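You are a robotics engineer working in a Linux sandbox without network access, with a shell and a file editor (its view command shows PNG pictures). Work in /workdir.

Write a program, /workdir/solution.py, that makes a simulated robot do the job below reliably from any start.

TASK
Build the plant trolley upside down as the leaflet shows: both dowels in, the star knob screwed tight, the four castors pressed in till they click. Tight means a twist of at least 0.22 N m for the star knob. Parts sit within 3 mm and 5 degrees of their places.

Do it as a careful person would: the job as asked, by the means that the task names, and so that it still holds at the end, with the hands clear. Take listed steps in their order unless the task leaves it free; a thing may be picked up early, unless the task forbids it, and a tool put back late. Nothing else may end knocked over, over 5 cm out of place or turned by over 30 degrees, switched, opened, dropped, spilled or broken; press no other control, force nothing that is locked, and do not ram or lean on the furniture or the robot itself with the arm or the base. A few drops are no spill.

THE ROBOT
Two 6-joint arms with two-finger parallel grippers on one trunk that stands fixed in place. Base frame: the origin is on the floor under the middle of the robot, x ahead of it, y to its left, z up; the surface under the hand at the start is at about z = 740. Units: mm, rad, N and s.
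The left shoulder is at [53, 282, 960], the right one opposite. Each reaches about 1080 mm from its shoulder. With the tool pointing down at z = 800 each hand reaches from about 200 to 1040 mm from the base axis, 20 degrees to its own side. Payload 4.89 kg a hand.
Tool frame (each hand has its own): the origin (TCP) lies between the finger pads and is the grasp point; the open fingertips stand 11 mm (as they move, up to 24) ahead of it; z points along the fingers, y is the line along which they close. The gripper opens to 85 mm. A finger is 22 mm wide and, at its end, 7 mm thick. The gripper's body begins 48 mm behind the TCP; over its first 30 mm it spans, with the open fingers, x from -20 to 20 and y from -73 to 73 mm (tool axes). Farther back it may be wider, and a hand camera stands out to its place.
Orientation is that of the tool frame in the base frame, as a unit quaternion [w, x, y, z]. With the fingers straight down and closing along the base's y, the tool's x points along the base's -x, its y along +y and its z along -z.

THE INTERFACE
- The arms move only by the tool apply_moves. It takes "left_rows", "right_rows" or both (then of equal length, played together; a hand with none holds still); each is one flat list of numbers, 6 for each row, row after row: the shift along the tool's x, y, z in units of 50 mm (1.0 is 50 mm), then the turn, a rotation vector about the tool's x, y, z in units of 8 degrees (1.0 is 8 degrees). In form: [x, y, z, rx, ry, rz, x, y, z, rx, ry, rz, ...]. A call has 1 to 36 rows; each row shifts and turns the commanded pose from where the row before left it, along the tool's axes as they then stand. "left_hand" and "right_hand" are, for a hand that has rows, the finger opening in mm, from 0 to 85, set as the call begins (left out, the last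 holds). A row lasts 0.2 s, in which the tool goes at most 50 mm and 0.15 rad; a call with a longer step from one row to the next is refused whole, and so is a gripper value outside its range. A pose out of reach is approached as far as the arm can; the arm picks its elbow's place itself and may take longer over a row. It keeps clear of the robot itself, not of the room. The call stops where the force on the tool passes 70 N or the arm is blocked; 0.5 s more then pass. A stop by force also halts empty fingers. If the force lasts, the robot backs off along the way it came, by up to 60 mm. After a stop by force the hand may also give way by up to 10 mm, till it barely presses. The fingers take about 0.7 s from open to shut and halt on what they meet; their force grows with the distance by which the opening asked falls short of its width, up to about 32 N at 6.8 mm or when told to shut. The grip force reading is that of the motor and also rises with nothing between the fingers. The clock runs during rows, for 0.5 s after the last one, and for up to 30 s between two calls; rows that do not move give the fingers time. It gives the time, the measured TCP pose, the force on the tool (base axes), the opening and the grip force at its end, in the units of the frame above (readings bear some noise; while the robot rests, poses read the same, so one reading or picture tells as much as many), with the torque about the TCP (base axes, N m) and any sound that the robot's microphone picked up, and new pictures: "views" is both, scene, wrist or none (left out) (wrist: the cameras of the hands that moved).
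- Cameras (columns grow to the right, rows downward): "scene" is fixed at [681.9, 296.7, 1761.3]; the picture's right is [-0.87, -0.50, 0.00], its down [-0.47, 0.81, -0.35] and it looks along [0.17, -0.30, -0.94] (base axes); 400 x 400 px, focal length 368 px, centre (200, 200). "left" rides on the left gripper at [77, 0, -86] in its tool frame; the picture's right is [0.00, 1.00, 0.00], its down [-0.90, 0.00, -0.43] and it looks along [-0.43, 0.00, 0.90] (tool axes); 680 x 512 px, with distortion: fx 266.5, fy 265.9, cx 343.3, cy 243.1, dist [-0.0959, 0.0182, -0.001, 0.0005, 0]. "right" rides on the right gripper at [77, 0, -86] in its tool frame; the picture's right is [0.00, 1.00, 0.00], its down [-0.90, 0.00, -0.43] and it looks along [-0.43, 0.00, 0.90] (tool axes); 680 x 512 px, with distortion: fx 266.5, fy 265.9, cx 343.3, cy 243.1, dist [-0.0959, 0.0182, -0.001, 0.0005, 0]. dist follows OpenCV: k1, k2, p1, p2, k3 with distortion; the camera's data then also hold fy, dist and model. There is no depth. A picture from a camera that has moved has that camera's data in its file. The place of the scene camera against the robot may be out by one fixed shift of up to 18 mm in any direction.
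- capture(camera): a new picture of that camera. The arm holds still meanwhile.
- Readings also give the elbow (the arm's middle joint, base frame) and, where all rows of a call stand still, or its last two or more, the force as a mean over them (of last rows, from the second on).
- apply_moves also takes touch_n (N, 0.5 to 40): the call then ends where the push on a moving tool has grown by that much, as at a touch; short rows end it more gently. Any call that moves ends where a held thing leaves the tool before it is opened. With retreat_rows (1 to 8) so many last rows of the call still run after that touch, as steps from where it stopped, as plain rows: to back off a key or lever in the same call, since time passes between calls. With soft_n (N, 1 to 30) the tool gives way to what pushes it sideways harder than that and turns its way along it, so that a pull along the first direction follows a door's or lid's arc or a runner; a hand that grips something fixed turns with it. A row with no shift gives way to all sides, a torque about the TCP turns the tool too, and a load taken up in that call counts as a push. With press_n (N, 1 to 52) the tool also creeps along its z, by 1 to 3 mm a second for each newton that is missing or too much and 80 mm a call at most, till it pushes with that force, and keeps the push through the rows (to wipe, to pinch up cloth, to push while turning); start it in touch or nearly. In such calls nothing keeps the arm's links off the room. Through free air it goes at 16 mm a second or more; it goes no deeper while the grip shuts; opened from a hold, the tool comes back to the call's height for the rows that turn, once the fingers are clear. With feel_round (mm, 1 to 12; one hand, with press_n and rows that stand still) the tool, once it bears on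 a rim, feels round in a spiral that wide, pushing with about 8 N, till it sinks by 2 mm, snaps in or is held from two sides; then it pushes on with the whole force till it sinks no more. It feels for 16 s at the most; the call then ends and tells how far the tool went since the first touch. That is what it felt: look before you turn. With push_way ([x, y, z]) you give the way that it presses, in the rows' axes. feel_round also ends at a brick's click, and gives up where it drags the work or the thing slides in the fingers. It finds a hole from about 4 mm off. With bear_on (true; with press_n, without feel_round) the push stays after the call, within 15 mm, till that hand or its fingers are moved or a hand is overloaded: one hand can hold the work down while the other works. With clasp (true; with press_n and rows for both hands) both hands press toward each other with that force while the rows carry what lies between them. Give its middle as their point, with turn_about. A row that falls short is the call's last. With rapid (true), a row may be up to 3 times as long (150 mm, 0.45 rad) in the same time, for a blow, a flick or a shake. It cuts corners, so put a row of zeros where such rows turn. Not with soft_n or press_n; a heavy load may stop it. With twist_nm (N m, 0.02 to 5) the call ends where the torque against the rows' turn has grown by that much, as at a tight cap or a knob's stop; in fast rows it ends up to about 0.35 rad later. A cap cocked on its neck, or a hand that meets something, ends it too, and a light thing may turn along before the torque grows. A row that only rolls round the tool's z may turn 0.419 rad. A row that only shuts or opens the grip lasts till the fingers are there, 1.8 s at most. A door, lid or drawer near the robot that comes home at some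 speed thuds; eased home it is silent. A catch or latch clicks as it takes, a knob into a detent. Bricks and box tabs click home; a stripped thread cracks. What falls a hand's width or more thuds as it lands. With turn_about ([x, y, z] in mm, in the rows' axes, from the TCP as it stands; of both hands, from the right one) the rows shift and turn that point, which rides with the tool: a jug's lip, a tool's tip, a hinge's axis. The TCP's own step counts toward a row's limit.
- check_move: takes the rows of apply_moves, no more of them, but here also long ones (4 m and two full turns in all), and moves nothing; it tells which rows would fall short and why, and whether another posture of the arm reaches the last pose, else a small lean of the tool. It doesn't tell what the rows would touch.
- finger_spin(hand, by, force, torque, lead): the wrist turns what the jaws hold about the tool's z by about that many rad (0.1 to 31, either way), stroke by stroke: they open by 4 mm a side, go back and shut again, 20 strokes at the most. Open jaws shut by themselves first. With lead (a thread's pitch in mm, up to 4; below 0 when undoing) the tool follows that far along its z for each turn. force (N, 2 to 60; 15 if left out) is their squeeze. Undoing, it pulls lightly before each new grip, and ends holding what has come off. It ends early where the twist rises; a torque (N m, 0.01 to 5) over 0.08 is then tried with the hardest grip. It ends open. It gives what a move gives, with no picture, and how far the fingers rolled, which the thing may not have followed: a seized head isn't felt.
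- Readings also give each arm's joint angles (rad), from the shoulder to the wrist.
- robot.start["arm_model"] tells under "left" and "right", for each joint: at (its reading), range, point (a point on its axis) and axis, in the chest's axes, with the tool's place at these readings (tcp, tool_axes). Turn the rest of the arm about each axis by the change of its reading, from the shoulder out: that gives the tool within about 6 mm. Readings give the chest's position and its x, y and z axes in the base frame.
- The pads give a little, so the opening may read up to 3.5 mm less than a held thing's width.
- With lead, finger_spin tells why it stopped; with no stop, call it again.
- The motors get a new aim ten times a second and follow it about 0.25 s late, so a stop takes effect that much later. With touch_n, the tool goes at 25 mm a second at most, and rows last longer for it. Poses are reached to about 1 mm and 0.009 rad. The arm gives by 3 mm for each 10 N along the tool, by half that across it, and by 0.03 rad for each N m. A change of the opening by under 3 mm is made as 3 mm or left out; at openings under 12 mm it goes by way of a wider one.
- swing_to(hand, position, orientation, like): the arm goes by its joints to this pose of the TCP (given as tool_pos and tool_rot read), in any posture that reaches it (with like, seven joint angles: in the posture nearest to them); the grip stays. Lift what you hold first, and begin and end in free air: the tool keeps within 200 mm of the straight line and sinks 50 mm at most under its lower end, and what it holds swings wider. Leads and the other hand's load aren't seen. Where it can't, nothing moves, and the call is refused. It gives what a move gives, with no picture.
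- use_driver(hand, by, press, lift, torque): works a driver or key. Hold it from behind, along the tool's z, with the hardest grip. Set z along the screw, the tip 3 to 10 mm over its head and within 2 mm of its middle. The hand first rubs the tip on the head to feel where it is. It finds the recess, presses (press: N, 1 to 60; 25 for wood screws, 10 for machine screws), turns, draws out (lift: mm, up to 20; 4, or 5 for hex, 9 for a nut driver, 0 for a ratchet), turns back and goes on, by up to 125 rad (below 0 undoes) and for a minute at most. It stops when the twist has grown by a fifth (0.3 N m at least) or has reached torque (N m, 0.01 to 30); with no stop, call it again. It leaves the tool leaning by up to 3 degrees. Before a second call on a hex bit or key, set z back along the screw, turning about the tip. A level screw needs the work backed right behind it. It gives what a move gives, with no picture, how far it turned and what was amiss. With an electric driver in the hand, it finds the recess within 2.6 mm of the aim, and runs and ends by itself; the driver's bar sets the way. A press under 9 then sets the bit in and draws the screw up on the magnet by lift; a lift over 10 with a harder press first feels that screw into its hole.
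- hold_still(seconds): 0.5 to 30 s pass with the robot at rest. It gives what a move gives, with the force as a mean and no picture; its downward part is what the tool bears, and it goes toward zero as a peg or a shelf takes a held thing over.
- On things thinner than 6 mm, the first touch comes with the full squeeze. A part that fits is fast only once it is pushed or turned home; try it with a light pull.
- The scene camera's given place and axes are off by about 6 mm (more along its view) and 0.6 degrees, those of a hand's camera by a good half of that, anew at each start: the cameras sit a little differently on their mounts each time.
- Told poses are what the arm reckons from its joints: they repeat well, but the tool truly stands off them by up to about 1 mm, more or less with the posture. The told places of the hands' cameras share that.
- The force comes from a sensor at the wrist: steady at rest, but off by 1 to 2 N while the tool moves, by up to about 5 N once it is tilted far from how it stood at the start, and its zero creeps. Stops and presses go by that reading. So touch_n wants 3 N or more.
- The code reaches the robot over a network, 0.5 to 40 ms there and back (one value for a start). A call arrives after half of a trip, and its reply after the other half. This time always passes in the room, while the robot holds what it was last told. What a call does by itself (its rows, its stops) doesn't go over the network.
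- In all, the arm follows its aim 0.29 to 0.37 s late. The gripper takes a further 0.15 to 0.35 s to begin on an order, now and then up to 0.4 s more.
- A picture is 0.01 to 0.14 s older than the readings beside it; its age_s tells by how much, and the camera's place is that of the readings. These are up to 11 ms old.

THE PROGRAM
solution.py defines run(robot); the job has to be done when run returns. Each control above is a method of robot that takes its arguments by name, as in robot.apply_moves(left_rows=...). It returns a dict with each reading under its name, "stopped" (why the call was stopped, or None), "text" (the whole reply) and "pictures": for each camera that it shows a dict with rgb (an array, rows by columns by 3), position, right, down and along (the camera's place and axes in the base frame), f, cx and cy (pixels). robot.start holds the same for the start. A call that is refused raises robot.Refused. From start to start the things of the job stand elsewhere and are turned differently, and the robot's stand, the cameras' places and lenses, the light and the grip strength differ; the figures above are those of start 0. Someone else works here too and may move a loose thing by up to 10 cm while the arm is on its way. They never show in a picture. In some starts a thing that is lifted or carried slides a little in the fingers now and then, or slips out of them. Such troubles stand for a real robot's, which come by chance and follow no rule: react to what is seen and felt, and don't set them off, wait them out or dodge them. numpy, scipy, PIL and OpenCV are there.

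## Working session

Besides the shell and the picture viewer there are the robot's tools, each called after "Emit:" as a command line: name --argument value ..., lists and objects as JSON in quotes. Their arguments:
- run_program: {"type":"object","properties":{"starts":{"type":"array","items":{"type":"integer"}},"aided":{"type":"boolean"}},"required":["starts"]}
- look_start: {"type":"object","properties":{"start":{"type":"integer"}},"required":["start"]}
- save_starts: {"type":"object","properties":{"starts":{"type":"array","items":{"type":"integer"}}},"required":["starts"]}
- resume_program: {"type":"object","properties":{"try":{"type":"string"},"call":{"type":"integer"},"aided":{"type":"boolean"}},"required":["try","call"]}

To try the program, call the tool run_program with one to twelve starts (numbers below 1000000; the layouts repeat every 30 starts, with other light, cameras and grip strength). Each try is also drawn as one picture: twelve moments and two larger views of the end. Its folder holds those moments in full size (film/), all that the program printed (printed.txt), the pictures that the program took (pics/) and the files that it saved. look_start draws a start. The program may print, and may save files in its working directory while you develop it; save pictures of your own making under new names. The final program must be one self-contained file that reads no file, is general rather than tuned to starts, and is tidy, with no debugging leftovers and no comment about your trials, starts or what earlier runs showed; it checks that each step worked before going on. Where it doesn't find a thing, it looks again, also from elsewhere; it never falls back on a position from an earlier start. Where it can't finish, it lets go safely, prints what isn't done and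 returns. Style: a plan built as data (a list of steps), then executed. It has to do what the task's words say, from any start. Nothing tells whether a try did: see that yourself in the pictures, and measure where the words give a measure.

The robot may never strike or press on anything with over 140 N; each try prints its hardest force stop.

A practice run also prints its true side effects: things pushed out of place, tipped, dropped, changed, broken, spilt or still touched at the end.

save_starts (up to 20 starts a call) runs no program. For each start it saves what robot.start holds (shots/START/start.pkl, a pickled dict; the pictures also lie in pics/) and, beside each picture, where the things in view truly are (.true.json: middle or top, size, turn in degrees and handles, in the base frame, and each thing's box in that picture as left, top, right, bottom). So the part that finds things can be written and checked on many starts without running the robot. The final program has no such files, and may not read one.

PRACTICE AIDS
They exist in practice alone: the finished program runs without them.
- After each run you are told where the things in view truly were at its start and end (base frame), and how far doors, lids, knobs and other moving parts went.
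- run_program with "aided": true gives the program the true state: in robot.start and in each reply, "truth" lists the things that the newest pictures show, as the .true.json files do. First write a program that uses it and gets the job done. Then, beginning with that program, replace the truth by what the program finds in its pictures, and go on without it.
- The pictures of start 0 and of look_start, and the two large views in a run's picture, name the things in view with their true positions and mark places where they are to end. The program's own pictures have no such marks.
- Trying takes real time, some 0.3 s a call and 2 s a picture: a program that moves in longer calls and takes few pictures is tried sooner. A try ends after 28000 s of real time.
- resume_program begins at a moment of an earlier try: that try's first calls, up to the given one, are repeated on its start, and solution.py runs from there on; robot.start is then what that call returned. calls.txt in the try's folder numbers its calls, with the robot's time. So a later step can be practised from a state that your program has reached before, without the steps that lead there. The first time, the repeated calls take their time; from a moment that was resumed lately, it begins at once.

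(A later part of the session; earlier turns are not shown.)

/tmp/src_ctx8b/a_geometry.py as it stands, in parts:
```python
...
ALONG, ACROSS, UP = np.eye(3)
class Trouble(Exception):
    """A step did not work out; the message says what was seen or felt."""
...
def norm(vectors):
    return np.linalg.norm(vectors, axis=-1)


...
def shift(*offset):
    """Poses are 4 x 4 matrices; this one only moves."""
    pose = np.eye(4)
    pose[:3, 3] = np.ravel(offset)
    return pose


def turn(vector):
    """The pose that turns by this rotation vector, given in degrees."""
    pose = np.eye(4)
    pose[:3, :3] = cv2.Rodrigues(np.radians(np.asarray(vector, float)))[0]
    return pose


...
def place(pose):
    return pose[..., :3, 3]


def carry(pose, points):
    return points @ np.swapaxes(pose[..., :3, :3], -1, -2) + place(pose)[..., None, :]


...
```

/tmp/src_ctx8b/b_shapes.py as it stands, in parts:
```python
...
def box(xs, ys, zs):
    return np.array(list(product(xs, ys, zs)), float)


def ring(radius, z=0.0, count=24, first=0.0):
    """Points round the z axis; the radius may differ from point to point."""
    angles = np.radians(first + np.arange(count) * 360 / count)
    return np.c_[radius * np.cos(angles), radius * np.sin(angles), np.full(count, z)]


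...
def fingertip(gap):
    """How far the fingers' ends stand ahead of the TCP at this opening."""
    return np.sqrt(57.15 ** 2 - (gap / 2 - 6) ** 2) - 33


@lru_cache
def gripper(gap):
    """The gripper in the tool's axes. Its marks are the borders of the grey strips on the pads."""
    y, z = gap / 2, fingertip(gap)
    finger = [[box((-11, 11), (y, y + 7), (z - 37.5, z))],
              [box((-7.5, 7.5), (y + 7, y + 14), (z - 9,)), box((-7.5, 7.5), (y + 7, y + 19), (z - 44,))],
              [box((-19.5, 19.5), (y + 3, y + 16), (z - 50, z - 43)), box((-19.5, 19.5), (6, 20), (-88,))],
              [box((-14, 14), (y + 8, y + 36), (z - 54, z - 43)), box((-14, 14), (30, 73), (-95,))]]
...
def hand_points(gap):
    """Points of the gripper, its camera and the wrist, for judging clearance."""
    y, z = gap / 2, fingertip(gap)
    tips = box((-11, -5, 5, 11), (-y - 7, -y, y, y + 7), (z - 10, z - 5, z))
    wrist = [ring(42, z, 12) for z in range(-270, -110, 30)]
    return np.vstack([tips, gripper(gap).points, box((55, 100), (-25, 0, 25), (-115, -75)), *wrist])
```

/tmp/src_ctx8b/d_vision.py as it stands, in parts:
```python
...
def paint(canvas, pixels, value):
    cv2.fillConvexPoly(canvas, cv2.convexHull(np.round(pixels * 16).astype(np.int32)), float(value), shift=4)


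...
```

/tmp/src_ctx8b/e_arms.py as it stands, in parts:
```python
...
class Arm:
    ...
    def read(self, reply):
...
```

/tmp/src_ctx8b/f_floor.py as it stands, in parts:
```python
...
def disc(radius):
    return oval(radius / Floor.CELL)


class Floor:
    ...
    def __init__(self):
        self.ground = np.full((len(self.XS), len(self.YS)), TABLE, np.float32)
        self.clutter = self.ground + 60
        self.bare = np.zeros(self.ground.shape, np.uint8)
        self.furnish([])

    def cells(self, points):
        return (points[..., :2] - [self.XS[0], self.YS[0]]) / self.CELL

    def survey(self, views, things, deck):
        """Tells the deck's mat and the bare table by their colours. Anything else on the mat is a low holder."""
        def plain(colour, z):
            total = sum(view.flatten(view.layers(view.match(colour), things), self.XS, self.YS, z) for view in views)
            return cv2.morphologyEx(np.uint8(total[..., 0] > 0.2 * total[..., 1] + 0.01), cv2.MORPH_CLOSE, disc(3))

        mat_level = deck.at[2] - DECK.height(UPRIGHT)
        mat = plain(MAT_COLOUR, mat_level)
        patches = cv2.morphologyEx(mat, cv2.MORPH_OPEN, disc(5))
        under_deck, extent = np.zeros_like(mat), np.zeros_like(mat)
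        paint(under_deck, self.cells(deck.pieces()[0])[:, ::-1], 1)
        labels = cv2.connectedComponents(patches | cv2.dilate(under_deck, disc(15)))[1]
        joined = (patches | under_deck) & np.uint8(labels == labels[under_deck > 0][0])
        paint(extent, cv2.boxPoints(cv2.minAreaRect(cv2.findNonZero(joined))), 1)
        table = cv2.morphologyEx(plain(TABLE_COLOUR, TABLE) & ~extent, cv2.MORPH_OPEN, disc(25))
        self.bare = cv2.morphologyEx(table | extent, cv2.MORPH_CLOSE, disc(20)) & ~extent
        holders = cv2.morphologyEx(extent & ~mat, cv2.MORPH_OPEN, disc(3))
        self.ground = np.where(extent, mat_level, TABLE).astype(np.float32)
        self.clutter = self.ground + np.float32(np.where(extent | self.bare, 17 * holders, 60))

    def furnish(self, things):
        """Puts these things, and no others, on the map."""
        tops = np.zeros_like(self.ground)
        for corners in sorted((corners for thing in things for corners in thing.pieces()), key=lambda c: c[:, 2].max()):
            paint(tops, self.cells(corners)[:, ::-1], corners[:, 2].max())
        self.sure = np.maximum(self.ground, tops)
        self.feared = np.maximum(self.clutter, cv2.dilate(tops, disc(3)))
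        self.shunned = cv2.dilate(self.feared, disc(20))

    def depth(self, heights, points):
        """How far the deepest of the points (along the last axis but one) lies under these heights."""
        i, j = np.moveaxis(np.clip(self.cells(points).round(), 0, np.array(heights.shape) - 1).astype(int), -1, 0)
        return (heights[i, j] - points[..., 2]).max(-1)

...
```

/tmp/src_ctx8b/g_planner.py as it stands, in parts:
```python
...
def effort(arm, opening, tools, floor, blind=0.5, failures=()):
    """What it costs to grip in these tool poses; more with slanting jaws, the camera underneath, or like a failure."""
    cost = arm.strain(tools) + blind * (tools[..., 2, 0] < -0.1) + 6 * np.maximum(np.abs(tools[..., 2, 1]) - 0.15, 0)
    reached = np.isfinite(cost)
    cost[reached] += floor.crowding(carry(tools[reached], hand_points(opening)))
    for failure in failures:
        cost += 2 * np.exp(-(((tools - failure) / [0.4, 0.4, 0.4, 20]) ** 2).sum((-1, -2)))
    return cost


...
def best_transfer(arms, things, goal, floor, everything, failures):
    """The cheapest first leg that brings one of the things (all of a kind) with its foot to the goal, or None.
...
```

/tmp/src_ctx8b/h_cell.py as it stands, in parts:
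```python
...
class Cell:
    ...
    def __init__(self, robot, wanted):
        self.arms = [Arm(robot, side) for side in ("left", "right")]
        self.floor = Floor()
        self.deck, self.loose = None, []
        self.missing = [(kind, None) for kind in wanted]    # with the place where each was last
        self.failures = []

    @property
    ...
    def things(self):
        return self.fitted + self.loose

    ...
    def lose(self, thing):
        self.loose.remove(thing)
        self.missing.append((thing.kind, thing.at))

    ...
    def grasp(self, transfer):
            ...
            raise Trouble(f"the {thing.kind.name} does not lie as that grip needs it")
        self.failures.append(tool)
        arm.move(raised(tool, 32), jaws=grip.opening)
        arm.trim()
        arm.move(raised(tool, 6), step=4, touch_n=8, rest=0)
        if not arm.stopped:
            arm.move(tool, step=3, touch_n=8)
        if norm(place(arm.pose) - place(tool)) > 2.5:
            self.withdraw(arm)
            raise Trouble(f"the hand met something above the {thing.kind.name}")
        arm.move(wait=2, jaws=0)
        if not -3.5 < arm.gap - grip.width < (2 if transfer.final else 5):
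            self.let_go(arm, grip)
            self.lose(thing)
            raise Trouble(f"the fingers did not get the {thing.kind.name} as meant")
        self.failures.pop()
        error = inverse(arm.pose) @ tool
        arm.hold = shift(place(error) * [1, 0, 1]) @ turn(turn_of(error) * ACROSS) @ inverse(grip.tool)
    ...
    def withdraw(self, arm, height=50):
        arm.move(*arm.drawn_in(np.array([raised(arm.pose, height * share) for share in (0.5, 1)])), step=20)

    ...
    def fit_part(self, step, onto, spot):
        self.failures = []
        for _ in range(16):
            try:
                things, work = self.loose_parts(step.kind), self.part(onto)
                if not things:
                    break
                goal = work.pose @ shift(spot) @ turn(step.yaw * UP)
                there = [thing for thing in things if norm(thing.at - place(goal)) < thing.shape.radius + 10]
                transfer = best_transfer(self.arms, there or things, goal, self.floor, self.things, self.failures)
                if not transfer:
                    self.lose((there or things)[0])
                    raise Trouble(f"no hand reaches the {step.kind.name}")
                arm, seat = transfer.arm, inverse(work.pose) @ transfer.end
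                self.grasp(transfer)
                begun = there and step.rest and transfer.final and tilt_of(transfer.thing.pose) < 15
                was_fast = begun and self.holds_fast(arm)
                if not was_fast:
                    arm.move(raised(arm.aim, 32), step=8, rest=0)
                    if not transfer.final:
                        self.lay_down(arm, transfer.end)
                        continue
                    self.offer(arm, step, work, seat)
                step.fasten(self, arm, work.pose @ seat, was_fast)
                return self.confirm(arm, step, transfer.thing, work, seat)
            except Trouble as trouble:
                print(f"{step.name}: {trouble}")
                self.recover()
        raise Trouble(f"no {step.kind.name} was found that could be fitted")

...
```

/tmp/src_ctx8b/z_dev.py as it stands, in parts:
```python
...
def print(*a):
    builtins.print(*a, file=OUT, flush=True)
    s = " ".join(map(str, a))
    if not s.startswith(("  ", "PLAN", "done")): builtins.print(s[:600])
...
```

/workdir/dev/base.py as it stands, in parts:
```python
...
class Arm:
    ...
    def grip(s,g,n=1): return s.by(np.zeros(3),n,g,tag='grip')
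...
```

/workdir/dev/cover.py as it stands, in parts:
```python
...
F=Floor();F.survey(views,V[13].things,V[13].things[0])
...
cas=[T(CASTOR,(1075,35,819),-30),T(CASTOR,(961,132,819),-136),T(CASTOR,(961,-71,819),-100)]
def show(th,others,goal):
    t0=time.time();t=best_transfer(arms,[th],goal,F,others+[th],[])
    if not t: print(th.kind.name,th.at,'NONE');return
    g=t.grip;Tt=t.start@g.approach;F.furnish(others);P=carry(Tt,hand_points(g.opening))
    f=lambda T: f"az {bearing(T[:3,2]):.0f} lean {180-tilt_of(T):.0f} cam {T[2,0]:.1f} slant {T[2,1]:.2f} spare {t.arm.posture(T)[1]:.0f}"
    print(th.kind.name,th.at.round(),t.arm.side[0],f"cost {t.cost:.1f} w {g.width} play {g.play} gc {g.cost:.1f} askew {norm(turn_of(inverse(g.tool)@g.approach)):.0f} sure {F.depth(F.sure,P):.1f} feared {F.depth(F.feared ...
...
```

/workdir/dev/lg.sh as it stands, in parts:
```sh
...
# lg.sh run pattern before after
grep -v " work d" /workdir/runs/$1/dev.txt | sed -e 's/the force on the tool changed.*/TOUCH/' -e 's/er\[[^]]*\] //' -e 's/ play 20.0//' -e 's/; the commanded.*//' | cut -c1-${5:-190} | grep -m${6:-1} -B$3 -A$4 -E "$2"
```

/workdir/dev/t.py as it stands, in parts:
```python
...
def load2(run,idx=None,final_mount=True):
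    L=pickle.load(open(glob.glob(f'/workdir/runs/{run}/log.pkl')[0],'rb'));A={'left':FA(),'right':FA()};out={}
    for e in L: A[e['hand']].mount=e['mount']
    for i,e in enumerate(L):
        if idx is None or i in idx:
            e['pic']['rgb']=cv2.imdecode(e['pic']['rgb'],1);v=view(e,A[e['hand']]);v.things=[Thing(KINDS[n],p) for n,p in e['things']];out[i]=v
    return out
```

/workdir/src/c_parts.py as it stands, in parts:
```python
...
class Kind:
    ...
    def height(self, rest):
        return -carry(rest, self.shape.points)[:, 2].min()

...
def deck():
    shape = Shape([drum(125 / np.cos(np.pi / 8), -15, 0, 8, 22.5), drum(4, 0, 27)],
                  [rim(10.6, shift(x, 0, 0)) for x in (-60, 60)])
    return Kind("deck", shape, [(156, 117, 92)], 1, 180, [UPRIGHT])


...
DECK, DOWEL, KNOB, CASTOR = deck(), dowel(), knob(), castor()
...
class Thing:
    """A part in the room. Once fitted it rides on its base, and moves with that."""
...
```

View /tmp/m.png

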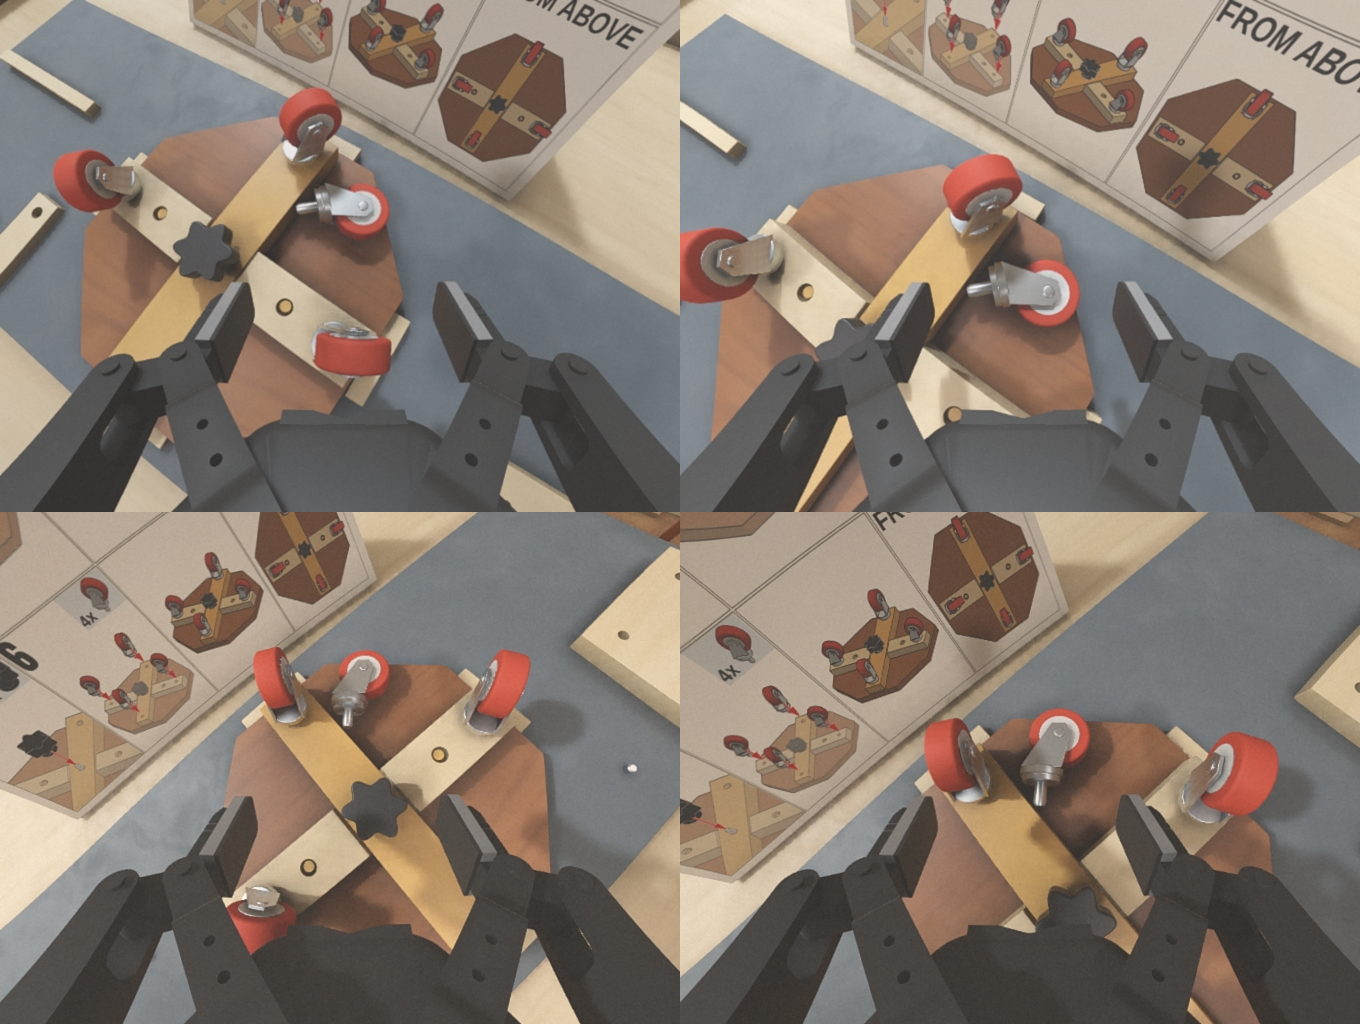

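```bash
cd /workdir; ls shots | head -40 | tr '\n' ' '; ls dev; grep -n "PRACTICE\|PLAN castor" runs/038_start27/dev.txt | cut -c1-170 | head -20; grep -l best_transfer dev/*.py
```

```text
0 1 10 11 12 13 14 15 16 17 18 19 2 20 21 22 23 24 25 26 27 28 29 3 4 5 6 7 8 9 aided.py
ba.py
base.py
build.sh
c1.py
c2.py
c3.py
col.py
cover.py
crop.py
e1.py
e10.py
e11.py
e12.py
e13.py
e14.py
e15.py
e16.py
e17.py
e18.py
e19.py
e2.py
e20.py
e21.py
e22.py
e23.py
e24.py
e25.py
e26.py
e27.py
e28.py
e3.py
e4.py
e5.py
e6.py
e7.py
e8.py
e9.py
fallen.pkl
g1.py
hop.py
lg.sh
mont.py
motion.py
mounts.pkl
q.py
r1.py
r2.py
slides.py
src_c6a
sub.py
t.py
vis0.py
18:put in the dowels: PRACTICE DROP of the dowel near [936.5 133.8 807.6]
75:screw the star knob tight: PRACTICE DROP of the star knob near [924.2  60.2 838.1]
105:PLAN castor [ 845.4 -226.5  803.1] left cost 0.82 w 23 play 20.0 gc 0.1 askew 0 | az -90 lean 60 cam 0.9 spare 19 roll 125 -> [1073.9   30.1  819.1] az -33 lean 60 ca
108:press in the castors: PRACTICE DROP of the castor near [ 845.6 -225.3  834.5]
109:PLAN castor [ 844.9 -226.5  803.1] left cost 0.87 w 23 play 20.0 gc 0.1 askew 0 | az -92 lean 60 cam 0.9 spare 16 roll 123 -> [1073.9   30.1  819.1] az -33 lean 60 ca
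112:press in the castors: PRACTICE DROP of the castor near [ 844.9 -225.5  834.5]
113:PLAN castor [ 844.8 -226.2  803. ] left cost 0.86 w 23 play 20.0 gc 0.1 askew 0 | az -91 lean 60 cam 0.9 spare 16 roll 123 -> [1073.9   30.1  819.1] az -33 lean 60 ca
117:press in the castors: PRACTICE DROP of the castor near [997.1  -2.3 866.2]
119:PLAN castor [ 845.1 -311.6  803.4] right cost 3.13 w 23 play 20.0 gc 0.1 askew 0 | az -90 lean 55 cam 0.8 spare 76 roll 68 -> [ 635.  -150.   759.8] az 80 lean 3 cam 
124:PLAN castor [ 635.3 -150.7  760.7] left cost 0.65 w 23 play 20.0 gc 0.1 askew 0 | az -100 lean 2 cam 0.0 spare 124 roll 115 -> [1073.9   30.1  819.1] az -33 lean 60 c
137:PLAN castor [ 924.9 -226.5  803.8] right cost 0.44 w 23 play 20.0 gc 0.0 askew 0 | az 89 lean 50 cam 0.8 spare 65 roll -78 -> [960.5 132.8 818.7] az 43 lean 50 cam 0.
141:press in the castors: PRACTICE DROP of the castor near [927.6  37.2 870.2]
142:PLAN castor [ 925.1 -311.4  803.5] right cost 0.38 w 23 play 20.0 gc 0.0 askew 0 | az 89 lean 50 cam 0.8 spare 57 roll -69 -> [960.5 132.8 818.7] az 43 lean 50 cam 0.
155:PLAN castor [918.5 -21.1 789.2] right cost 3.94 w 23 play 20 gc 1.3 askew 1 | az 57 lean 41 cam 0.6 spare 105 roll -129 -> [ 635.  -150.   759.8] az 60 lean 43 cam 0.
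161:PLAN castor [ 635.2 -150.5  761.3] left cost 0.20 w 23 play 20.0 gc 0.1 askew 0 | az 60 lean 3 cam -0.1 spare 114 roll 96 -> [964.8 -70.3 819.6] az -63 lean 55 cam 0.
173:PLAN castor [1049.7  -27.6  780.8] right cost 25.91 w 67.5 play 20 gc 1.5 askew 5 | az 32 lean 40 cam 0.6 spare 9 roll -164 -> [720.    0.  753.3] az 47 lean 40 cam 0
178:PLAN castor [1048.8  -27.8  782.4] right cost 24.08 w 67.5 play 20 gc 1.4 askew 3 | az 32 lean 40 cam -0.6 spare 10 roll 16 -> [ 635.  -150.   759.8] az -129 lean 50 
181:PLAN castor [1049.1  -27.9  782.4] right cost 24.04 w 67.5 play 20 gc 1.4 askew 4 | az 32 lean 40 cam -0.6 spare 10 roll 16 -> [ 635.  -150.   759.8] az -129 lean 50 
184:PLAN castor [1048.2  -27.5  785.9] right cost 21.76 w 67.5 play 20 gc 1.5 askew 10 | az 25 lean 41 cam 0.6 spare 7 roll -160 -> [720.    0.  753.3] az 47 lean 41 cam 
188:PLAN castor [1049.   -28.2  782.2] right cost 26.15 w 67.5 play 20 gc 1.4 askew 2 | az 32 lean 40 cam -0.6 spare 10 roll 16 -> [ 635.  -150.   759.8] az -129 lean 50 
dev/cover.py
```

```bash
cd /workdir; cat dev/cover.py
```

```text
exec(open('/workdir/dev/t.py').read())
V=load2('025_start12',range(0,14));views=[V[i] for i in range(5,13)]
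F=Floor();F.survey(views,V[13].things,V[13].things[0])
st=pickle.load(open('/workdir/shots/0/start.pkl','rb'));arms=[Arm(types.SimpleNamespace(start=st),s) for s in('left','right')]
N=nominal();T=lambda k,p,yaw:Thing(k,shift(p)@turn(yaw*UP))
asm=[N['deck'],T(LOWER,(965,40,779),90),T(UPPER,(965,40,779),0),T(KNOB,(965,40,804.7),0)]
cas=[T(CASTOR,(1075,35,819),-30),T(CASTOR,(961,132,819),-136),T(CASTOR,(961,-71,819),-100)]
def show(th,others,goal):
    t0=time.time();t=best_transfer(arms,[th],goal,F,others+[th],[])
    if not t: print(th.kind.name,th.at,'NONE');return
    g=t.grip;Tt=t.start@g.approach;F.furnish(others);P=carry(Tt,hand_points(g.opening))
    f=lambda T: f"az {bearing(T[:3,2]):.0f} lean {180-tilt_of(T):.0f} cam {T[2,0]:.1f} slant {T[2,1]:.2f} spare {t.arm.posture(T)[1]:.0f}"
    print(th.kind.name,th.at.round(),t.arm.side[0],f"cost {t.cost:.1f} w {g.width} play {g.play} gc {g.cost:.1f} askew {norm(turn_of(inverse(g.tool)@g.approach)):.0f} sure {F.depth(F.sure,P):.1f} feared {F.depth(F.feared,P):.1f} |",f(Tt),'->','FINAL' if t.final else f'lay up {t.end[2,:3].round(1)} '+f(t.end@g.tool),f'{time.time()-t0:.0f}s')
def posed(run,kind):
    L=pickle.load(open(f'/workdir/runs/{run}/log.pkl','rb'));return [Thing(kind,p) for n,p in L[-1]['things'] if n==kind.name and tilt_of(p)>20][0]
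near=shift(865,40,788)
if __name__=='__main__':
    show(posed('025_start12',CASTOR),asm+cas,near)
    show(posed('026_start20',CASTOR),asm+cas,near)
    show(Thing(DOWEL,shift(980,262,760)@turn(-120*UP)@turn(90*ALONG)),[N[k] for k in('deck','low','up')],shift(965,-20,760))
    show(Thing(CASTOR,shift(1065,-10,790)@turn(-127*UP)@turn(-111*ACROSS)),asm,shift(1065,40,788))
    for k,g in ((N['c0'],shift(1065,40,788)),(N['knob'],shift(965,40,788))): show(k,asm[:3],g)
    for k,g in ((N['d0'],shift(965,100,760)),(N['low'],shift(965,40,770)@turn(90*UP))): show(k,asm[:1],g)
    for r in (INVERTED,ON_SIDE): 
        show(Thing(UPPER,shift(720,100,740+UPPER.height(r))@turn(70*UP)@r),asm[:2],shift(965,40,770))
        show(Thing(KNOB,shift(900,-130,755+KNOB.height(r))@turn(70*UP)@r),asm[:3],shift(965,40,788))
```

```bash
cd /workdir; nproc; cat > dev/e29.py <<'E'
exec(open('/workdir/dev/cover.py').read().split("if __name__")[0])
from multiprocessing import Pool
V=load2('038_start27',[102]);th=V[102].things[-1]
def job(a):
    n,t=a
    show(t,asm+cas[:n],near)
for n in (0,1,3): show(th,asm+cas[:n],near)
rng=np.random.default_rng(1)
def case(i):
    rng=np.random.default_rng(i)
    while True:
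        r=CASTOR.rests[rng.integers(1,5)]
        p=np.array([rng.uniform(860,1080),rng.uniform(-80,160),770+CASTOR.height(r)])
        t=Thing(CASTOR,shift(p)@turn(rng.uniform(0,360)*UP)@r);P=carry(t.pose,t.shape.points)
        F.furnish(asm+cas)
        if F.depth(F.sure,P)<0.5 and norm(p[:2]-[965,40])<120: break
    out=[]
    for n in (0,1,3):
        others=asm+cas[:n];x=best_transfer(arms,[t],near,F,others+[t],[])
        if x:
            F.furnish(others);out.append(f"{x.cost:5.1f}/{F.depth(F.sure,carry(x.start@x.grip.approach,hand_points(x.grip.opening))):5.1f} w{x.grip.width:4}")
        else: out.append('NONE')
    return f"{p.round()} "+" | ".join(out)
with Pool(4) as p:
    for s in p.map(case,range(24)): print(s)
E
OMP_NUM_THREADS=1 timeout 570 python dev/e29.py
```

```text
2
castor [1050.  -28.  781.] r cost 7.6 w 67.5 play 10 gc 2.2 askew 14 sure -0.2 feared 10.7 | az 45 lean 51 cam 0.8 slant -0.11 spare 10 -> lay up [ 0. -1.  0.] az 47 lean 50 cam 0.8 slant -0.00 spare 299 2s
castor [1050.  -28.  781.] r cost 7.6 w 67.5 play 10 gc 2.2 askew 14 sure -0.2 feared 10.7 | az 45 lean 51 cam 0.8 slant -0.11 spare 10 -> lay up [ 0. -1.  0.] az 47 lean 50 cam 0.8 slant -0.00 spare 299 2s
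castor [1050.  -28.  781.] r cost 26.7 w 67.5 play 20 gc 1.5 askew 5 sure 18.8 feared 18.8 | az 32 lean 40 cam 0.6 slant 0.00 spare 9 -> lay up [ 0. -1.  0.] az 47 lean 40 cam 0.6 slant 0.00 spare 293 2s
[899. 127. 790.]   3.9/ -7.8 w26.4 |   3.9/ -7.8 w26.4 |   3.9/ -7.8 w26.4
[905. -17. 783.]   4.8/ -1.5 w67.5 |   4.8/ -1.5 w67.5 |   4.9/ -3.0 w39.5
[1056.  106.  790.]   4.1/ -3.7 w  23 |   4.1/ -3.7 w  23 |   4.6/ -2.7 w  23
[912. 112. 790.]   4.0/ -7.3 w  23 |   4.0/ -7.3 w  23 |   4.0/ -7.3 w  23
[1006.  -48.  783.]   5.3/ -7.0 w67.5 |   5.3/ -7.0 w67.5 |  16.4/ 10.1 w39.5
[1051.  -25.  783.]   4.9/ -1.4 w39.5 |   4.9/ -1.4 w39.5 |  18.9/ 12.1 w39.5
[1010.  -50.  790.]   0.7/ -2.6 w  23 |   0.7/ -2.6 w  23 |   4.9/ -4.4 w  23
[1057.  106.  790.]   4.6/-13.8 w67.5 |   4.6/-13.8 w67.5 |   4.6/ -8.3 w67.5
[889.  -1. 790.]   3.5/ -3.4 w26.4 |   3.5/ -3.4 w26.4 |   3.5/ -3.4 w26.4
[1018.  140.  790.]   0.7/ -1.3 w  23 |   0.7/ -1.3 w  23 |   4.9/ -3.5 w26.4
[906. 119. 790.]   0.6/ -7.0 w  23 |   0.6/ -7.0 w  23 |   0.6/ -7.0 w  23
[1008.  -31.  783.]   5.7/ -1.3 w67.5 |   5.7/ -1.3 w67.5 |  12.1/  5.9 w39.5
[917. -35. 783.]   4.3/ -6.3 w39.5 |   4.3/ -6.3 w39.5 |   4.3/ -6.3 w39.5
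[1048.  115.  790.]   4.2/ -9.1 w67.5 |   4.2/ -9.1 w67.5 |   4.5/ -2.2 w67.5
[1021.  -34.  783.]   4.6/ -6.3 w39.5 |   4.6/ -6.3 w39.5 |  13.8/  6.7 w39.5
[1036.  -18.  783.]   5.4/ -1.9 w39.5 |   5.4/ -6.7 w39.5 |  13.7/  5.6 w39.5
[870. 113. 783.]   4.3/ -6.3 w39.5 |   4.3/ -6.3 w39.5 |   4.3/ -6.3 w39.5
[910. -60. 790.]   0.9/ -1.0 w  23 |   0.9/ -1.0 w  23 |   4.0/-13.7 w67.5
[1018.  -13.  790.]   1.2/ -2.4 w  23 |   1.2/ -2.4 w  23 |   2.5/ -1.4 w  23
[1064.  -14.  790.]   4.1/ -2.5 w26.4 |   4.1/ -2.5 w26.4 |   4.6/ -0.2 w26.4
[1038.  115.  783.]   4.5/ -2.9 w67.5 |   4.5/ -2.9 w67.5 |   5.0/ -1.1 w39.5
[1071.   82.  790.]   5.0/ -1.1 w67.5 |   7.7/ -4.5 w67.5 |  11.2/  5.4 w67.5
[904. -59. 790.]   4.0/-16.5 w26.4 |   4.0/-16.5 w26.4 |   4.0/-16.5 w26.4
[1028.  123.  783.]   4.9/ -9.6 w67.5 |   4.9/ -9.6 w67.5 |   5.3/ -3.6 w67.5
```

```bash
cd /workdir; cat > /tmp/ed.py <<'E'
from dev.sub import *
sub("f_floor.py",'''    def furnish(self, things):''','''    def take_note(self, points):
        """A hand with these points has met something: the holders that were only feared near them are there."""
        near = np.zeros_like(self.bare)
        paint(near, self.cells(points)[:, ::-1], 1)
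        self.ground = np.where(cv2.dilate(near, disc(20)) & self.holders, self.clutter, self.ground)

    def furnish(self, things):''')
sub("f_floor.py",'''        self.bare = np.zeros(self.ground.shape, np.uint8)
''','''        self.bare = self.holders = np.zeros(self.ground.shape, np.uint8)
''')
sub("f_floor.py",'''        holders = cv2.morphologyEx(''','''        self.holders = cv2.morphologyEx(''')
sub("f_floor.py",'''17 * holders''','''17 * self.holders''')
sub("h_cell.py",'''            self.withdraw(arm)
            raise Trouble(f"the hand met''','''            self.floor.take_note(carry(arm.pose, finger_ends(grip.opening)))
            self.withdraw(arm)
            raise Trouble(f"the hand met''')
sub("b_shapes.py",'''@lru_cache
def hand_points(gap):
    """Points of the gripper, its camera and the wrist, for judging clearance."""
    y, z = gap / 2, fingertip(gap)
    tips = box((-11, -5, 5, 11), (-y - 7, -y, y, y + 7), (z - 10, z - 5, z))
    wrist = [ring(42, z, 12) for z in range(-270, -110, 30)]
    return np.vstack([tips, gripper(gap).points,''','''def finger_ends(gap):
    y, z = gap / 2, fingertip(gap)
    return box((-11, -5, 5, 11), (-y - 7, -y, y, y + 7), (z - 10, z - 5, z))


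@lru_cache
def hand_points(gap):
    """Points of the gripper, its camera and the wrist, for judging clearance."""
    wrist = [ring(42, z, 12) for z in range(-270, -110, 30)]
    return np.vstack([finger_ends(gap), gripper(gap).points,''')
sub("h_cell.py",'''        self.failures = []
        for _ in range(16):''','''        """Fills one place. A part that is there already is taken first, then one that has fallen on the deck."""
        self.failures = []
        for _ in range(24):''')
sub("h_cell.py",'''                transfer = best_transfer(self.arms, there or things, goal, self.floor, self.things, self.failures)
                if not transfer:
                    self.lose((there or things)[0])
''','''                things = there or [thing for thing in things if norm(thing.at - self.deck.at) < DECK.shape.radius + 20] or things
                transfer = best_transfer(self.arms, things, goal, self.floor, self.things, self.failures)
                if not transfer:
                    self.lose(things[0])
''')
sub("h_cell.py",'''                things = there or [thing for thing in things if norm(thing.at - self.deck.at) < DECK.shape.radius + 20] or things
''','''                fallen = [thing for thing in things if norm(thing.at - self.deck.at) < DECK.shape.radius + 20]
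                things = there or fallen or things
''')
sub("g_planner.py",'''    for failure in failures:
        cost += 2 * np.exp(-(((tools - failure) / [0.4, 0.4, 0.4, 20]) ** 2).sum((-1, -2)))''','''    for failure, roll in product(failures, (0, 180)):
        cost += 2 * np.exp(-(((tools - failure @ turn(roll * UP)) / [0.4, 0.4, 0.4, 20]) ** 2).sum((-1, -2)))''')
E
PYTHONPATH=. python /tmp/ed.py; grep -n "def paint" -A6 src/*.py; dev/build.sh dev; sed -n 36,50p runs/038_start25/calls.txt | cut -c1-120; grep -n "PRACTICE DROP of the castor near .997" -B3 -A3 runs/038_start27/dev.txt | cut -c1-150
```

```text
src/d_vision.py:5:def paint(canvas, pixels, value):
src/d_vision.py-6-    cv2.fillConvexPoly(canvas, cv2.convexHull(np.round(pixels * 16).astype(np.int32)), float(value), shift=4)
src/d_vision.py-7-
src/d_vision.py-8-
src/d_vision.py-9-def oval(radius):
src/d_vision.py-10-    return cv2.getStructuringElement(cv2.MORPH_ELLIPSE, (2 * round(radius) + 1,) * 2)
src/d_vision.py-11-
1667 solution.py
36 106.5 s apply_moves
37 108.6 s apply_moves
38 110.1 s apply_moves
39 112.2 s apply_moves
40 113.6 s apply_moves
41 114.7 s apply_moves
42 116.4 s apply_moves
43 117.9 s apply_moves
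44 120.8 s apply_moves
45 120.8 s capture
46 123.5 s apply_moves
47 123.5 s capture
48 134.5 s apply_moves
49 134.5 s capture
50 136.4 s apply_moves
114-  [372 906s] l jaws=85 p[ 850.  -147.9  870. ] e[ 3.1  1.2 -0.5] er[0.1 0.3 0.4] F[1.1 1.8 2.6]  gap 84.8 spare 48 roll 117  
115-  v70 located castor at [ 845.1 -225.1  803.3] yaw -91.0 tilt 0.0 sup 0.75 | err [0.1 1.1 0.2] true yaw -91.0 tilt 0
116-  [382 919s] l jaws=0 p[ 844.9 -207.6  805.5] e[-0.5  0.3 -0.3] er[-0.   0.2  0.4] F[1.2 1.7 3.4]  gap 23.2 spare 19 roll 124  
117:press in the castors: PRACTICE DROP of the castor near [997.1  -2.3 866.2]
118-  [387 930s] l jaws=None p[ 618.8  458.3 1032.1] e[-1.3 -1.6  2.1] er[0.  0.2 0.3] F[-0.3  0.1 -0.7]  gap 52.8 spare 361 roll 147  
119-PLAN castor [ 845.1 -311.6  803.4] right cost 3.13 w 23 play 20.0 gc 0.1 askew 0 | az -90 lean 55 cam 0.8 spare 76 roll 68 -> [ 635.  -150.   759.
120-  v74 located castor at [ 845.1 -311.   802.7] yaw -90.3 tilt 0.0 sup 0.67 | err [ 0.1  0.2 -0.4] true yaw -90.0 tilt 0
```

```bash
cd /workdir; grep seed runs/038_start2[57]/dev.txt; tail -4 runs/038_start27/solution.py 2>/dev/null; ls runs/038_start27
```

```text
runs/038_start25/dev.txt:  seed 54372
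runs/038_start27/dev.txt:  seed 54884
        print("calls", CALLS[0], "views", len(LOG), "cpu", round(time.process_time()))
        pickle.dump(LOG, open("log.pkl", "wb"))
DROPS.update({"dowel":1,"star knob":1,"castor":4})
CHANCE=0.8
calls.txt
dev.txt
film
film.png
log.pkl
pics
printed.txt
solution.py
```

Emit:
resume_program --try "038_start25" --call 44 --aided true

```text
start 25: the program ran to its end; ended at 1332 s after 513 calls; force stops 0; side effects: none; picture: runs/039_start25/film.png
truly, at the start (base frame, mm): lower batten middle [935.0, 302.0, 774.0], turned 0.0 degrees; upper batten middle [935.0, 388.0, 774.0], turned 0.0 degrees; locating dowel middle [840.0, 230.0, 768.0], turned -90.0 degrees; locating dowel middle [900.0, 230.0, 768.0], turned -90.0 degrees; star knob middle [850.0, -130.0, 766.0], turned 0.0 degrees; stem castor middle [845.0, -224.0, 790.0], turned -90.0 degrees; stem castor middle [845.0, -309.0, 790.0], turned -90.0 degrees; stem castor middle [925.0, -224.0, 790.0], turned -90.0 degrees; stem castor middle [925.0, -309.0, 790.0], turned -90.0 degrees
truly, at the end (base frame, mm): lower batten middle [965.0, 40.0, 779.0], turned -92.0 degrees; upper batten middle [966.0, 40.0, 779.0], turned -2.0 degrees; locating dowel middle [963.0, -20.0, 773.0], turned -11.0 degrees; locating dowel middle [967.0, 100.0, 773.0], turned -83.0 degrees; star knob middle [965.0, 40.0, 799.0], turned -15.0 degrees; stem castor middle [1073.0, 32.0, 806.0], turned -32.0 degrees; stem castor middle [961.0, -69.0, 806.0], turned -97.0 degrees; stem castor middle [962.0, 134.0, 806.0], turned -137.0 degrees; stem castor middle [861.0, 36.0, 806.0], turned -122.0 degrees; seat cover middle [962.0, -519.0, 798.0], its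 own corners [[832.0, -636.0, 799.0], [1080.0, -641.0, 799.0], [1087.0, -409.0, 799.0], [839.0, -404.0, 799.0]], 100% lying open; stool seat board middle [960.0, -520.0, 789.0], turned 0.0 degrees
truly, parts that move: island right top drawer slides from 0 (shut) to 351 (open) mm: 0 at the start, 0 to 0 on the way, 0 at the end
put in the dowels: the dowel does not lie as that grip needs it
put in the dowels: the dowel does not lie as that grip needs it
put in the dowels: the dowel does not lie as that grip needs it
put in the dowels: the fingers did not get the dowel as meant
put in the dowels: the hand met something above the dowel
put in the dowels: the dowel is not where it was
put in the dowels: the dowel is not where it was
press in the castors: the castor has slid too far in the fingers
press in the castors: the castor stands 4.3 mm above its place
press in the castors: the castor does not lie as that grip needs it
calls 513 views 103 cpu 242
```

```bash
cd /workdir; grep -v " work d" runs/039_start25/dev.txt | sed -e 's/the force on the tool changed.*/TOUCH/' -e 's/er\[[^]]*\] //' -e 's/; the commanded.*//' | cut -c1-200 | sed -n 1,75p
```

```text
  seed 59725
  mount left [1.04, 3.25, -6.15, 0.36, 0.26, 0.15]
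  mount right [-0.83, 0.81, 1.29, 0.12, 0.03, -0.18]
  found deck [964.6  39.7 769.2] -90.0 0.0 0.9
  found lower batten [934.8 301.7 773.4] -0.2 0.0 0.83
  found upper batten [934.9 387.8 773.2] -0.2 0.0 0.94
  found castor [ 924.2 -311.   802.8] -91.2 0.0 0.72
  found castor [ 844.4 -311.1  802.9] -89.9 0.0 0.73
  found castor [ 924.2 -226.1  802.9] -91.2 0.0 0.73
  found castor [ 844.3 -226.   803.1] -89.1 0.0 0.71
  found star knob [ 849.3 -129.8  771. ] -0.1 0.0 0.78
  found dowel [899.2 229.8 767.3] -0.2 0.0 0.72
  found dowel [865.4 200.5 749.3] -0.1 0.0 0.55
  missing [] views 13 cpu 84
PLAN dowel [899.2 229.8 767.3] left cost 0.42 w 10 play 20.0 gc 0.0 askew 0 | az -40 lean 35 cam 0.6 spare 185 roll 142 -> [964.5  99.7 772.3] az -50 lean 35 cam 0.6 spare 81 roll 141 
  v14 located dowel at [899.5 230.  768.4] yaw -40.2 tilt 0.0 sup 0.71 | err [-0.5  0.   0.4] true yaw -90.0 tilt 0
  [41 226s] l jaws=0 p[893.2 235.4 795.5] e[-0.3  0.4  0.1] F[-0.1  0.2  0.8]  gap 10.1 spare 186 roll 143  
  v15 hold d[-2.6  0.   4.3 -0.  -1.1 -0. ] dowel at [935.9 134.5 802.4] yaw -49.5 tilt 0.9 sup 0.73 | err [-0.1  0.5 -5.6] true yaw -80.0 tilt 0 <<<<
  v16 hold d[-0.2 -0.  -0.2  0.  -0.   0. ] dowel at [965.3 100.4 790.6] yaw -50.1 tilt 0.3 sup 0.71 | err [-0.7  0.4 -5.4] true yaw -81.0 tilt 1 <<<<
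  [50 239s] l touch_n=5 p[958.9 106.8 801.7] e[-0.4  0.1 -0.1] F[0.5 0.4 0.4]  gap 10.1 spare 85 roll 141  
  [51 240s] l  p[959.6 106.6 800. ] e[ 0.3 -0.1  4.3] F[-1.5  0.3  7.7]  gap 10.1 spare 85 roll 141  
  [52 241s] l  p[959.6 106.7 799.9] e[0.3 0.  7.4] F[-2.5  0.3 12. ]  gap 10.1 spare 86 roll 141  
  v18 located dowel at [965.   99.8 768.8] yaw -50.2 tilt 0.0 sup 0.64 | err [-0.  -0.2 -4.2] true yaw -81.0 tilt 0 <<<<
PLAN dowel [865.4 200.5 749.3] left cost 4.27 w 10 play 20 gc 1.3 askew 0 | az 135 lean 0 cam -0.0 spare 86 roll 116 -> [717.5 100.  752.8] az 100 lean 0 cam -0.0 spare 190 roll 116 LAY DOWN
  v20 located dowel at [866.5 199.4 749.8] yaw 10.0 tilt 0.0 sup 0.52 | err [  7.5  -4.6 -10.2] true yaw -122.0 tilt 90 <<<<
put in the dowels: the dowel does not lie as that grip needs it
PLAN dowel [856.6 209.3 751.8] left cost 8.04 w 10 play 20 gc 1.4 askew 2 | az -64 lean 0 cam -0.0 spare 100 roll -19 -> [717.5 100.  752.8] az 85 lean 63 cam 0.9 spare 56 roll -42 LAY DOWN
  v22 located dowel at [857.3 204.8 753.7] yaw 141.9 tilt 90.0 sup 0.56 | err [-1.7  0.8 -6.3] true yaw -122.0 tilt 90 <<<<
put in the dowels: the dowel does not lie as that grip needs it
PLAN dowel [863.8 201.  747.4] left cost 15.63 w 10 play 20.0 gc 0.1 askew 0 | az 148 lean 17 cam -0.3 spare 13 roll 158 -> [717.5 100.  752.8] az -80 lean 60 cam 0.9 spare 297 roll 102 LAY DOWN
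  v24 located dowel at [868.3 198.2 759.2] yaw -23.3 tilt 90.0 sup 0.41 | err [ 9.3 -5.8 -0.8] true yaw -122.0 tilt 90 <<<<
put in the dowels: the dowel does not lie as that grip needs it
PLAN dowel [858.6 204.1 761.8] left cost 4.25 w 10 play 20.0 gc 0.0 askew 0 | az 123 lean 19 cam -0.3 spare 28 roll 165 -> [720.    0.  752.8] az -60 lean 50 cam 0.8 spare 295 roll 143 LAY DOWN
  v26 located dowel at [858.6 204.1 761.3] yaw 173.0 tilt 67.4 sup 0.72 | err [-0.4  0.1  1.3] true yaw -122.0 tilt 90
  [79 313s] l jaws=0 p[860.9 197.6 789.5] e[ 0.7 -0.4  3.3] F[-0.1 -0.4  6.9]  gap 0.0 spare 30 roll 164  
put in the dowels: the fingers did not get the dowel as meant
PLAN dowel [853.  195.3 759.9] left cost 5.06 w 10 play 20.0 gc 0.0 askew 0 | az -28 lean 40 cam -0.6 spare 249 roll -22 -> [620.   -2.5 752.8] az 100 lean 50 cam 0.8 spare 38 roll -31 LAY DOWN
  v30 located dowel at [852.9 195.  757.5] yaw 151.8 tilt 90.0 sup 0.67 | err [-1.1 -0.  -2.5] true yaw 61.0 tilt 90 <<<<
  [94 354s] l touch_n=8 p[840.1 201.6 787.4] e[0. 0. 0.] F[-0.3 -0.2  1.4]  gap 30.4 spare 251 roll -22 TOUCH
put in the dowels: the hand met something above the dowel
PLAN dowel [852.9 195.  757.5] left cost 6.91 w 25.8 play 20 gc 1.4 askew 2 | az 46 lean 0 cam -0.0 spare 103 roll 67 -> [717.5 100.  745. ] az -130 lean 0 cam 0.0 spare 198 roll 66 LAY DOWN
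  v32 located dowel at [854.1 195.7 757.5] yaw -106.4 tilt 90.0 sup 0.77 | err [ 0.1  0.7 -2.5] true yaw 61.0 tilt 90 <<<<
  [105 378s] l jaws=0 p[849.3 189.1 778.8] e[-0.7  0.4  0.6] F[0.3 0.  0.3]  gap 26.0 spare 103 roll 66  
  v33 hold d[-0.6 -0.  -0.5  0.  -0.1 -0. ] dowel at [718.1 100.3 767. ] yaw 15.2 tilt 89.8 sup 0.82 | err [ 1.1  1.3 -3. ] true yaw 48.0 tilt 91 <<<<
  [110 386s] l touch_n=5 p[712.4  93.2 763.6] e[0. 0. 0.] F[ 0.8 -0.2  1.5]  gap 26.0 spare 198 roll 66 TOUCH
PLAN dowel [717.9  99.8 742.7] right cost 4.05 w 10 play 20.0 gc 0.0 askew 0 | az -40 lean 40 cam -0.6 spare 106 roll -78 -> [ 717.5 -100.   752.8] az 100 lean 50 cam 0.8 spare 224 roll -72 LAY DOWN
  [114 405s] r jaws=85 p[661.3 146.6 827.3] e[ 0.2 -0.8 -2. ] F[-1.4  0.8 -0.5]  gap 85.3 spare 103 roll -83  
  v35 located dowel at [716.6  98.4 744. ] yaw 140.3 tilt 90.0 sup 0.28 | err [-29.4 -94.6  -1. ] true yaw -33.0 tilt 90 <<<<
put in the dowels: the dowel is not where it was
  [119 418s] r jaws=None p[ 621.6 -459.2 1031.8] e[1.7 0.9 1.9] F[-1.2  0.7 -1.3]  gap 85.3 spare 360 roll -146  
PLAN dowel [745.4 192.7 741.7] left cost 5.15 w 10 play 20.0 gc 0.0 askew 0 | az 61 lean 40 cam -0.6 spare 217 roll 80 -> [720.    0.  752.8] az -100 lean 50 cam 0.8 spare 200 roll 85 LAY DOWN
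  v39 located dowel at [743.9 190.4 744. ] yaw -125.4 tilt 90.0 sup 0.77 | err [-2.1 -2.6 -1. ] true yaw -33.0 tilt 90 <<<<
  [134 458s] l jaws=0 p[735.7 178.1 765.8] e[-0.6 -0.4  0.2] F[-0.6  0.1  2.1]  gap 10.1 spare 228 roll 75  
  v40 hold d[ -2.7  -0.    5.5   0.  -11.5   0. ] dowel at [720.2   1.5 766.1] yaw 80.0 tilt 11.3 sup 0.61 | err [-0.8 -0.5 -6.9] true yaw -5.0 tilt 179 <<<<
  [138 467s] l touch_n=5 p[724.1  22.  770.4] e[0. 0. 0.] F[ 0.8  0.8 -0.1]  gap 10.1 spare 200 roll 85 TOUCH
PLAN dowel [720.4   1.4 746. ] right cost 0.00 w 10 play 20.0 gc 0.0 askew 0 | az 50 lean 35 cam 0.6 spare 271 roll -152 -> [964.1 -20.  772.1] az 45 lean 35 cam 0.6 spare 60 roll -152 
  [143 481s] r jaws=85 p[677.8 -50.4 840.1] e[0.9 0.2 2. ] F[-1.6  0.  -1.6]  gap 85.3 spare 328 roll -149  
  v42 located dowel at [721.1   1.9 748.1] yaw 50.1 tilt 0.0 sup 0.55
put in the dowels: the dowel is not where it was
  [148 492s] r jaws=None p[ 620.3 -459.5 1032.1] e[0.4 0.6 2.2] F[-1.2  0.8 -1.5]  gap 85.3 spare 359 roll -147  
PLAN dowel [719.3   1.4 753.7] right cost 0.00 w 10 play 20.0 gc 0.0 askew 0 | az 50 lean 35 cam 0.6 spare 272 roll -152 -> [964.1 -20.  772.1] az 45 lean 35 cam 0.6 spare 60 roll -152 
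  v46 located dowel at [720.4   1.5 750.1] yaw 49.9 tilt 0.0 sup 0.62
  [164 531s] r jaws=0 p[714.9  -3.8 777.1] e[-0.5  0.7 -0.1] F[-1.5  0.2 -1.7]  gap 10.1 spare 272 roll -152  
  v47 hold d[-0.1  0.1 -0.1 -0.  -0.  -0. ] dowel at [932.2 -51.4 807.2] yaw 44.9 tilt 0.5 sup 0.62 | err [ 0.2 -0.4 -2.8] true yaw -10.0 tilt 179 <<<<
  v48 hold d[-0.   0.1 -0.  -0.  -0.  -0. ] dowel at [964.8 -19.6 789.9] yaw 45.1 tilt 0.2 sup 0.61 | err [-0.2 -0.6 -3.1] true yaw -9.0 tilt 179 <<<<
  [172 545s] r touch_n=5 p[959.5 -25.9 797. ] e[ 0.  -0.2  0.8] F[-1.3  0.4  0.6]  gap 10.1 spare 60 roll -151  
  [173 546s] r  p[959.6 -26.1 796.8] e[ 0.1 -0.4  5.8] F[-2.2  0.1  8.3]  gap 10.1 spare 61 roll -151  
  [174 548s] r  p[959.7 -26.2 796.7] e[ 0.2 -0.5  7.4] F[-2.7  0.3  9.9]  gap 10.1 spare 61 roll -151  
  v50 located dowel at [965.4 -20.5 768.4] yaw 45.1 tilt 0.0 sup 0.53 | err [ 0.4 -0.5 -4.6] true yaw -9.0 tilt 180 <<<<
done: put in the dowels
PLAN lower batten [934.8 301.7 773.4] left cost 0.81 w 40 play 20.0 gc 0.2 askew 12 | az -12 lean 45 cam 0.7 spare 238 roll 168 -> [964.9  39.6 778.1] az -90 lean 45 cam 0.7 spare 8 roll 92 
  v52 located lower batten at [934.1 302.  774.2] yaw -0.2 tilt 0.0 sup 0.87 | err [-0.9  0.   0.2] true yaw 0.0 tilt 0
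  [192 579s] l jaws=0 p[883.4 302.4 793.6] e[0.3 0.2 1.8] F[1.6 0.1 4.3]  gap 39.9 spare 238 roll 168  
  v53 hold d[-0.1 -0.2  0.3 -0.   0.1  0.1] lower batten at [964.3  84.3 830.3] yaw -90.1 tilt 0.2 sup 0.85 | err [-0.7  1.3 -0.7] true yaw -90.0 tilt 0
  v54 hold d[-0.   0.3  0.1 -0.   0.2 -0. ] lower batten at [960.4  41.2 813.4] yaw -90.1 tilt 0.2 sup 0.82 | err [-0.6  1.2 -0.6] true yaw -90.0 tilt 0
```

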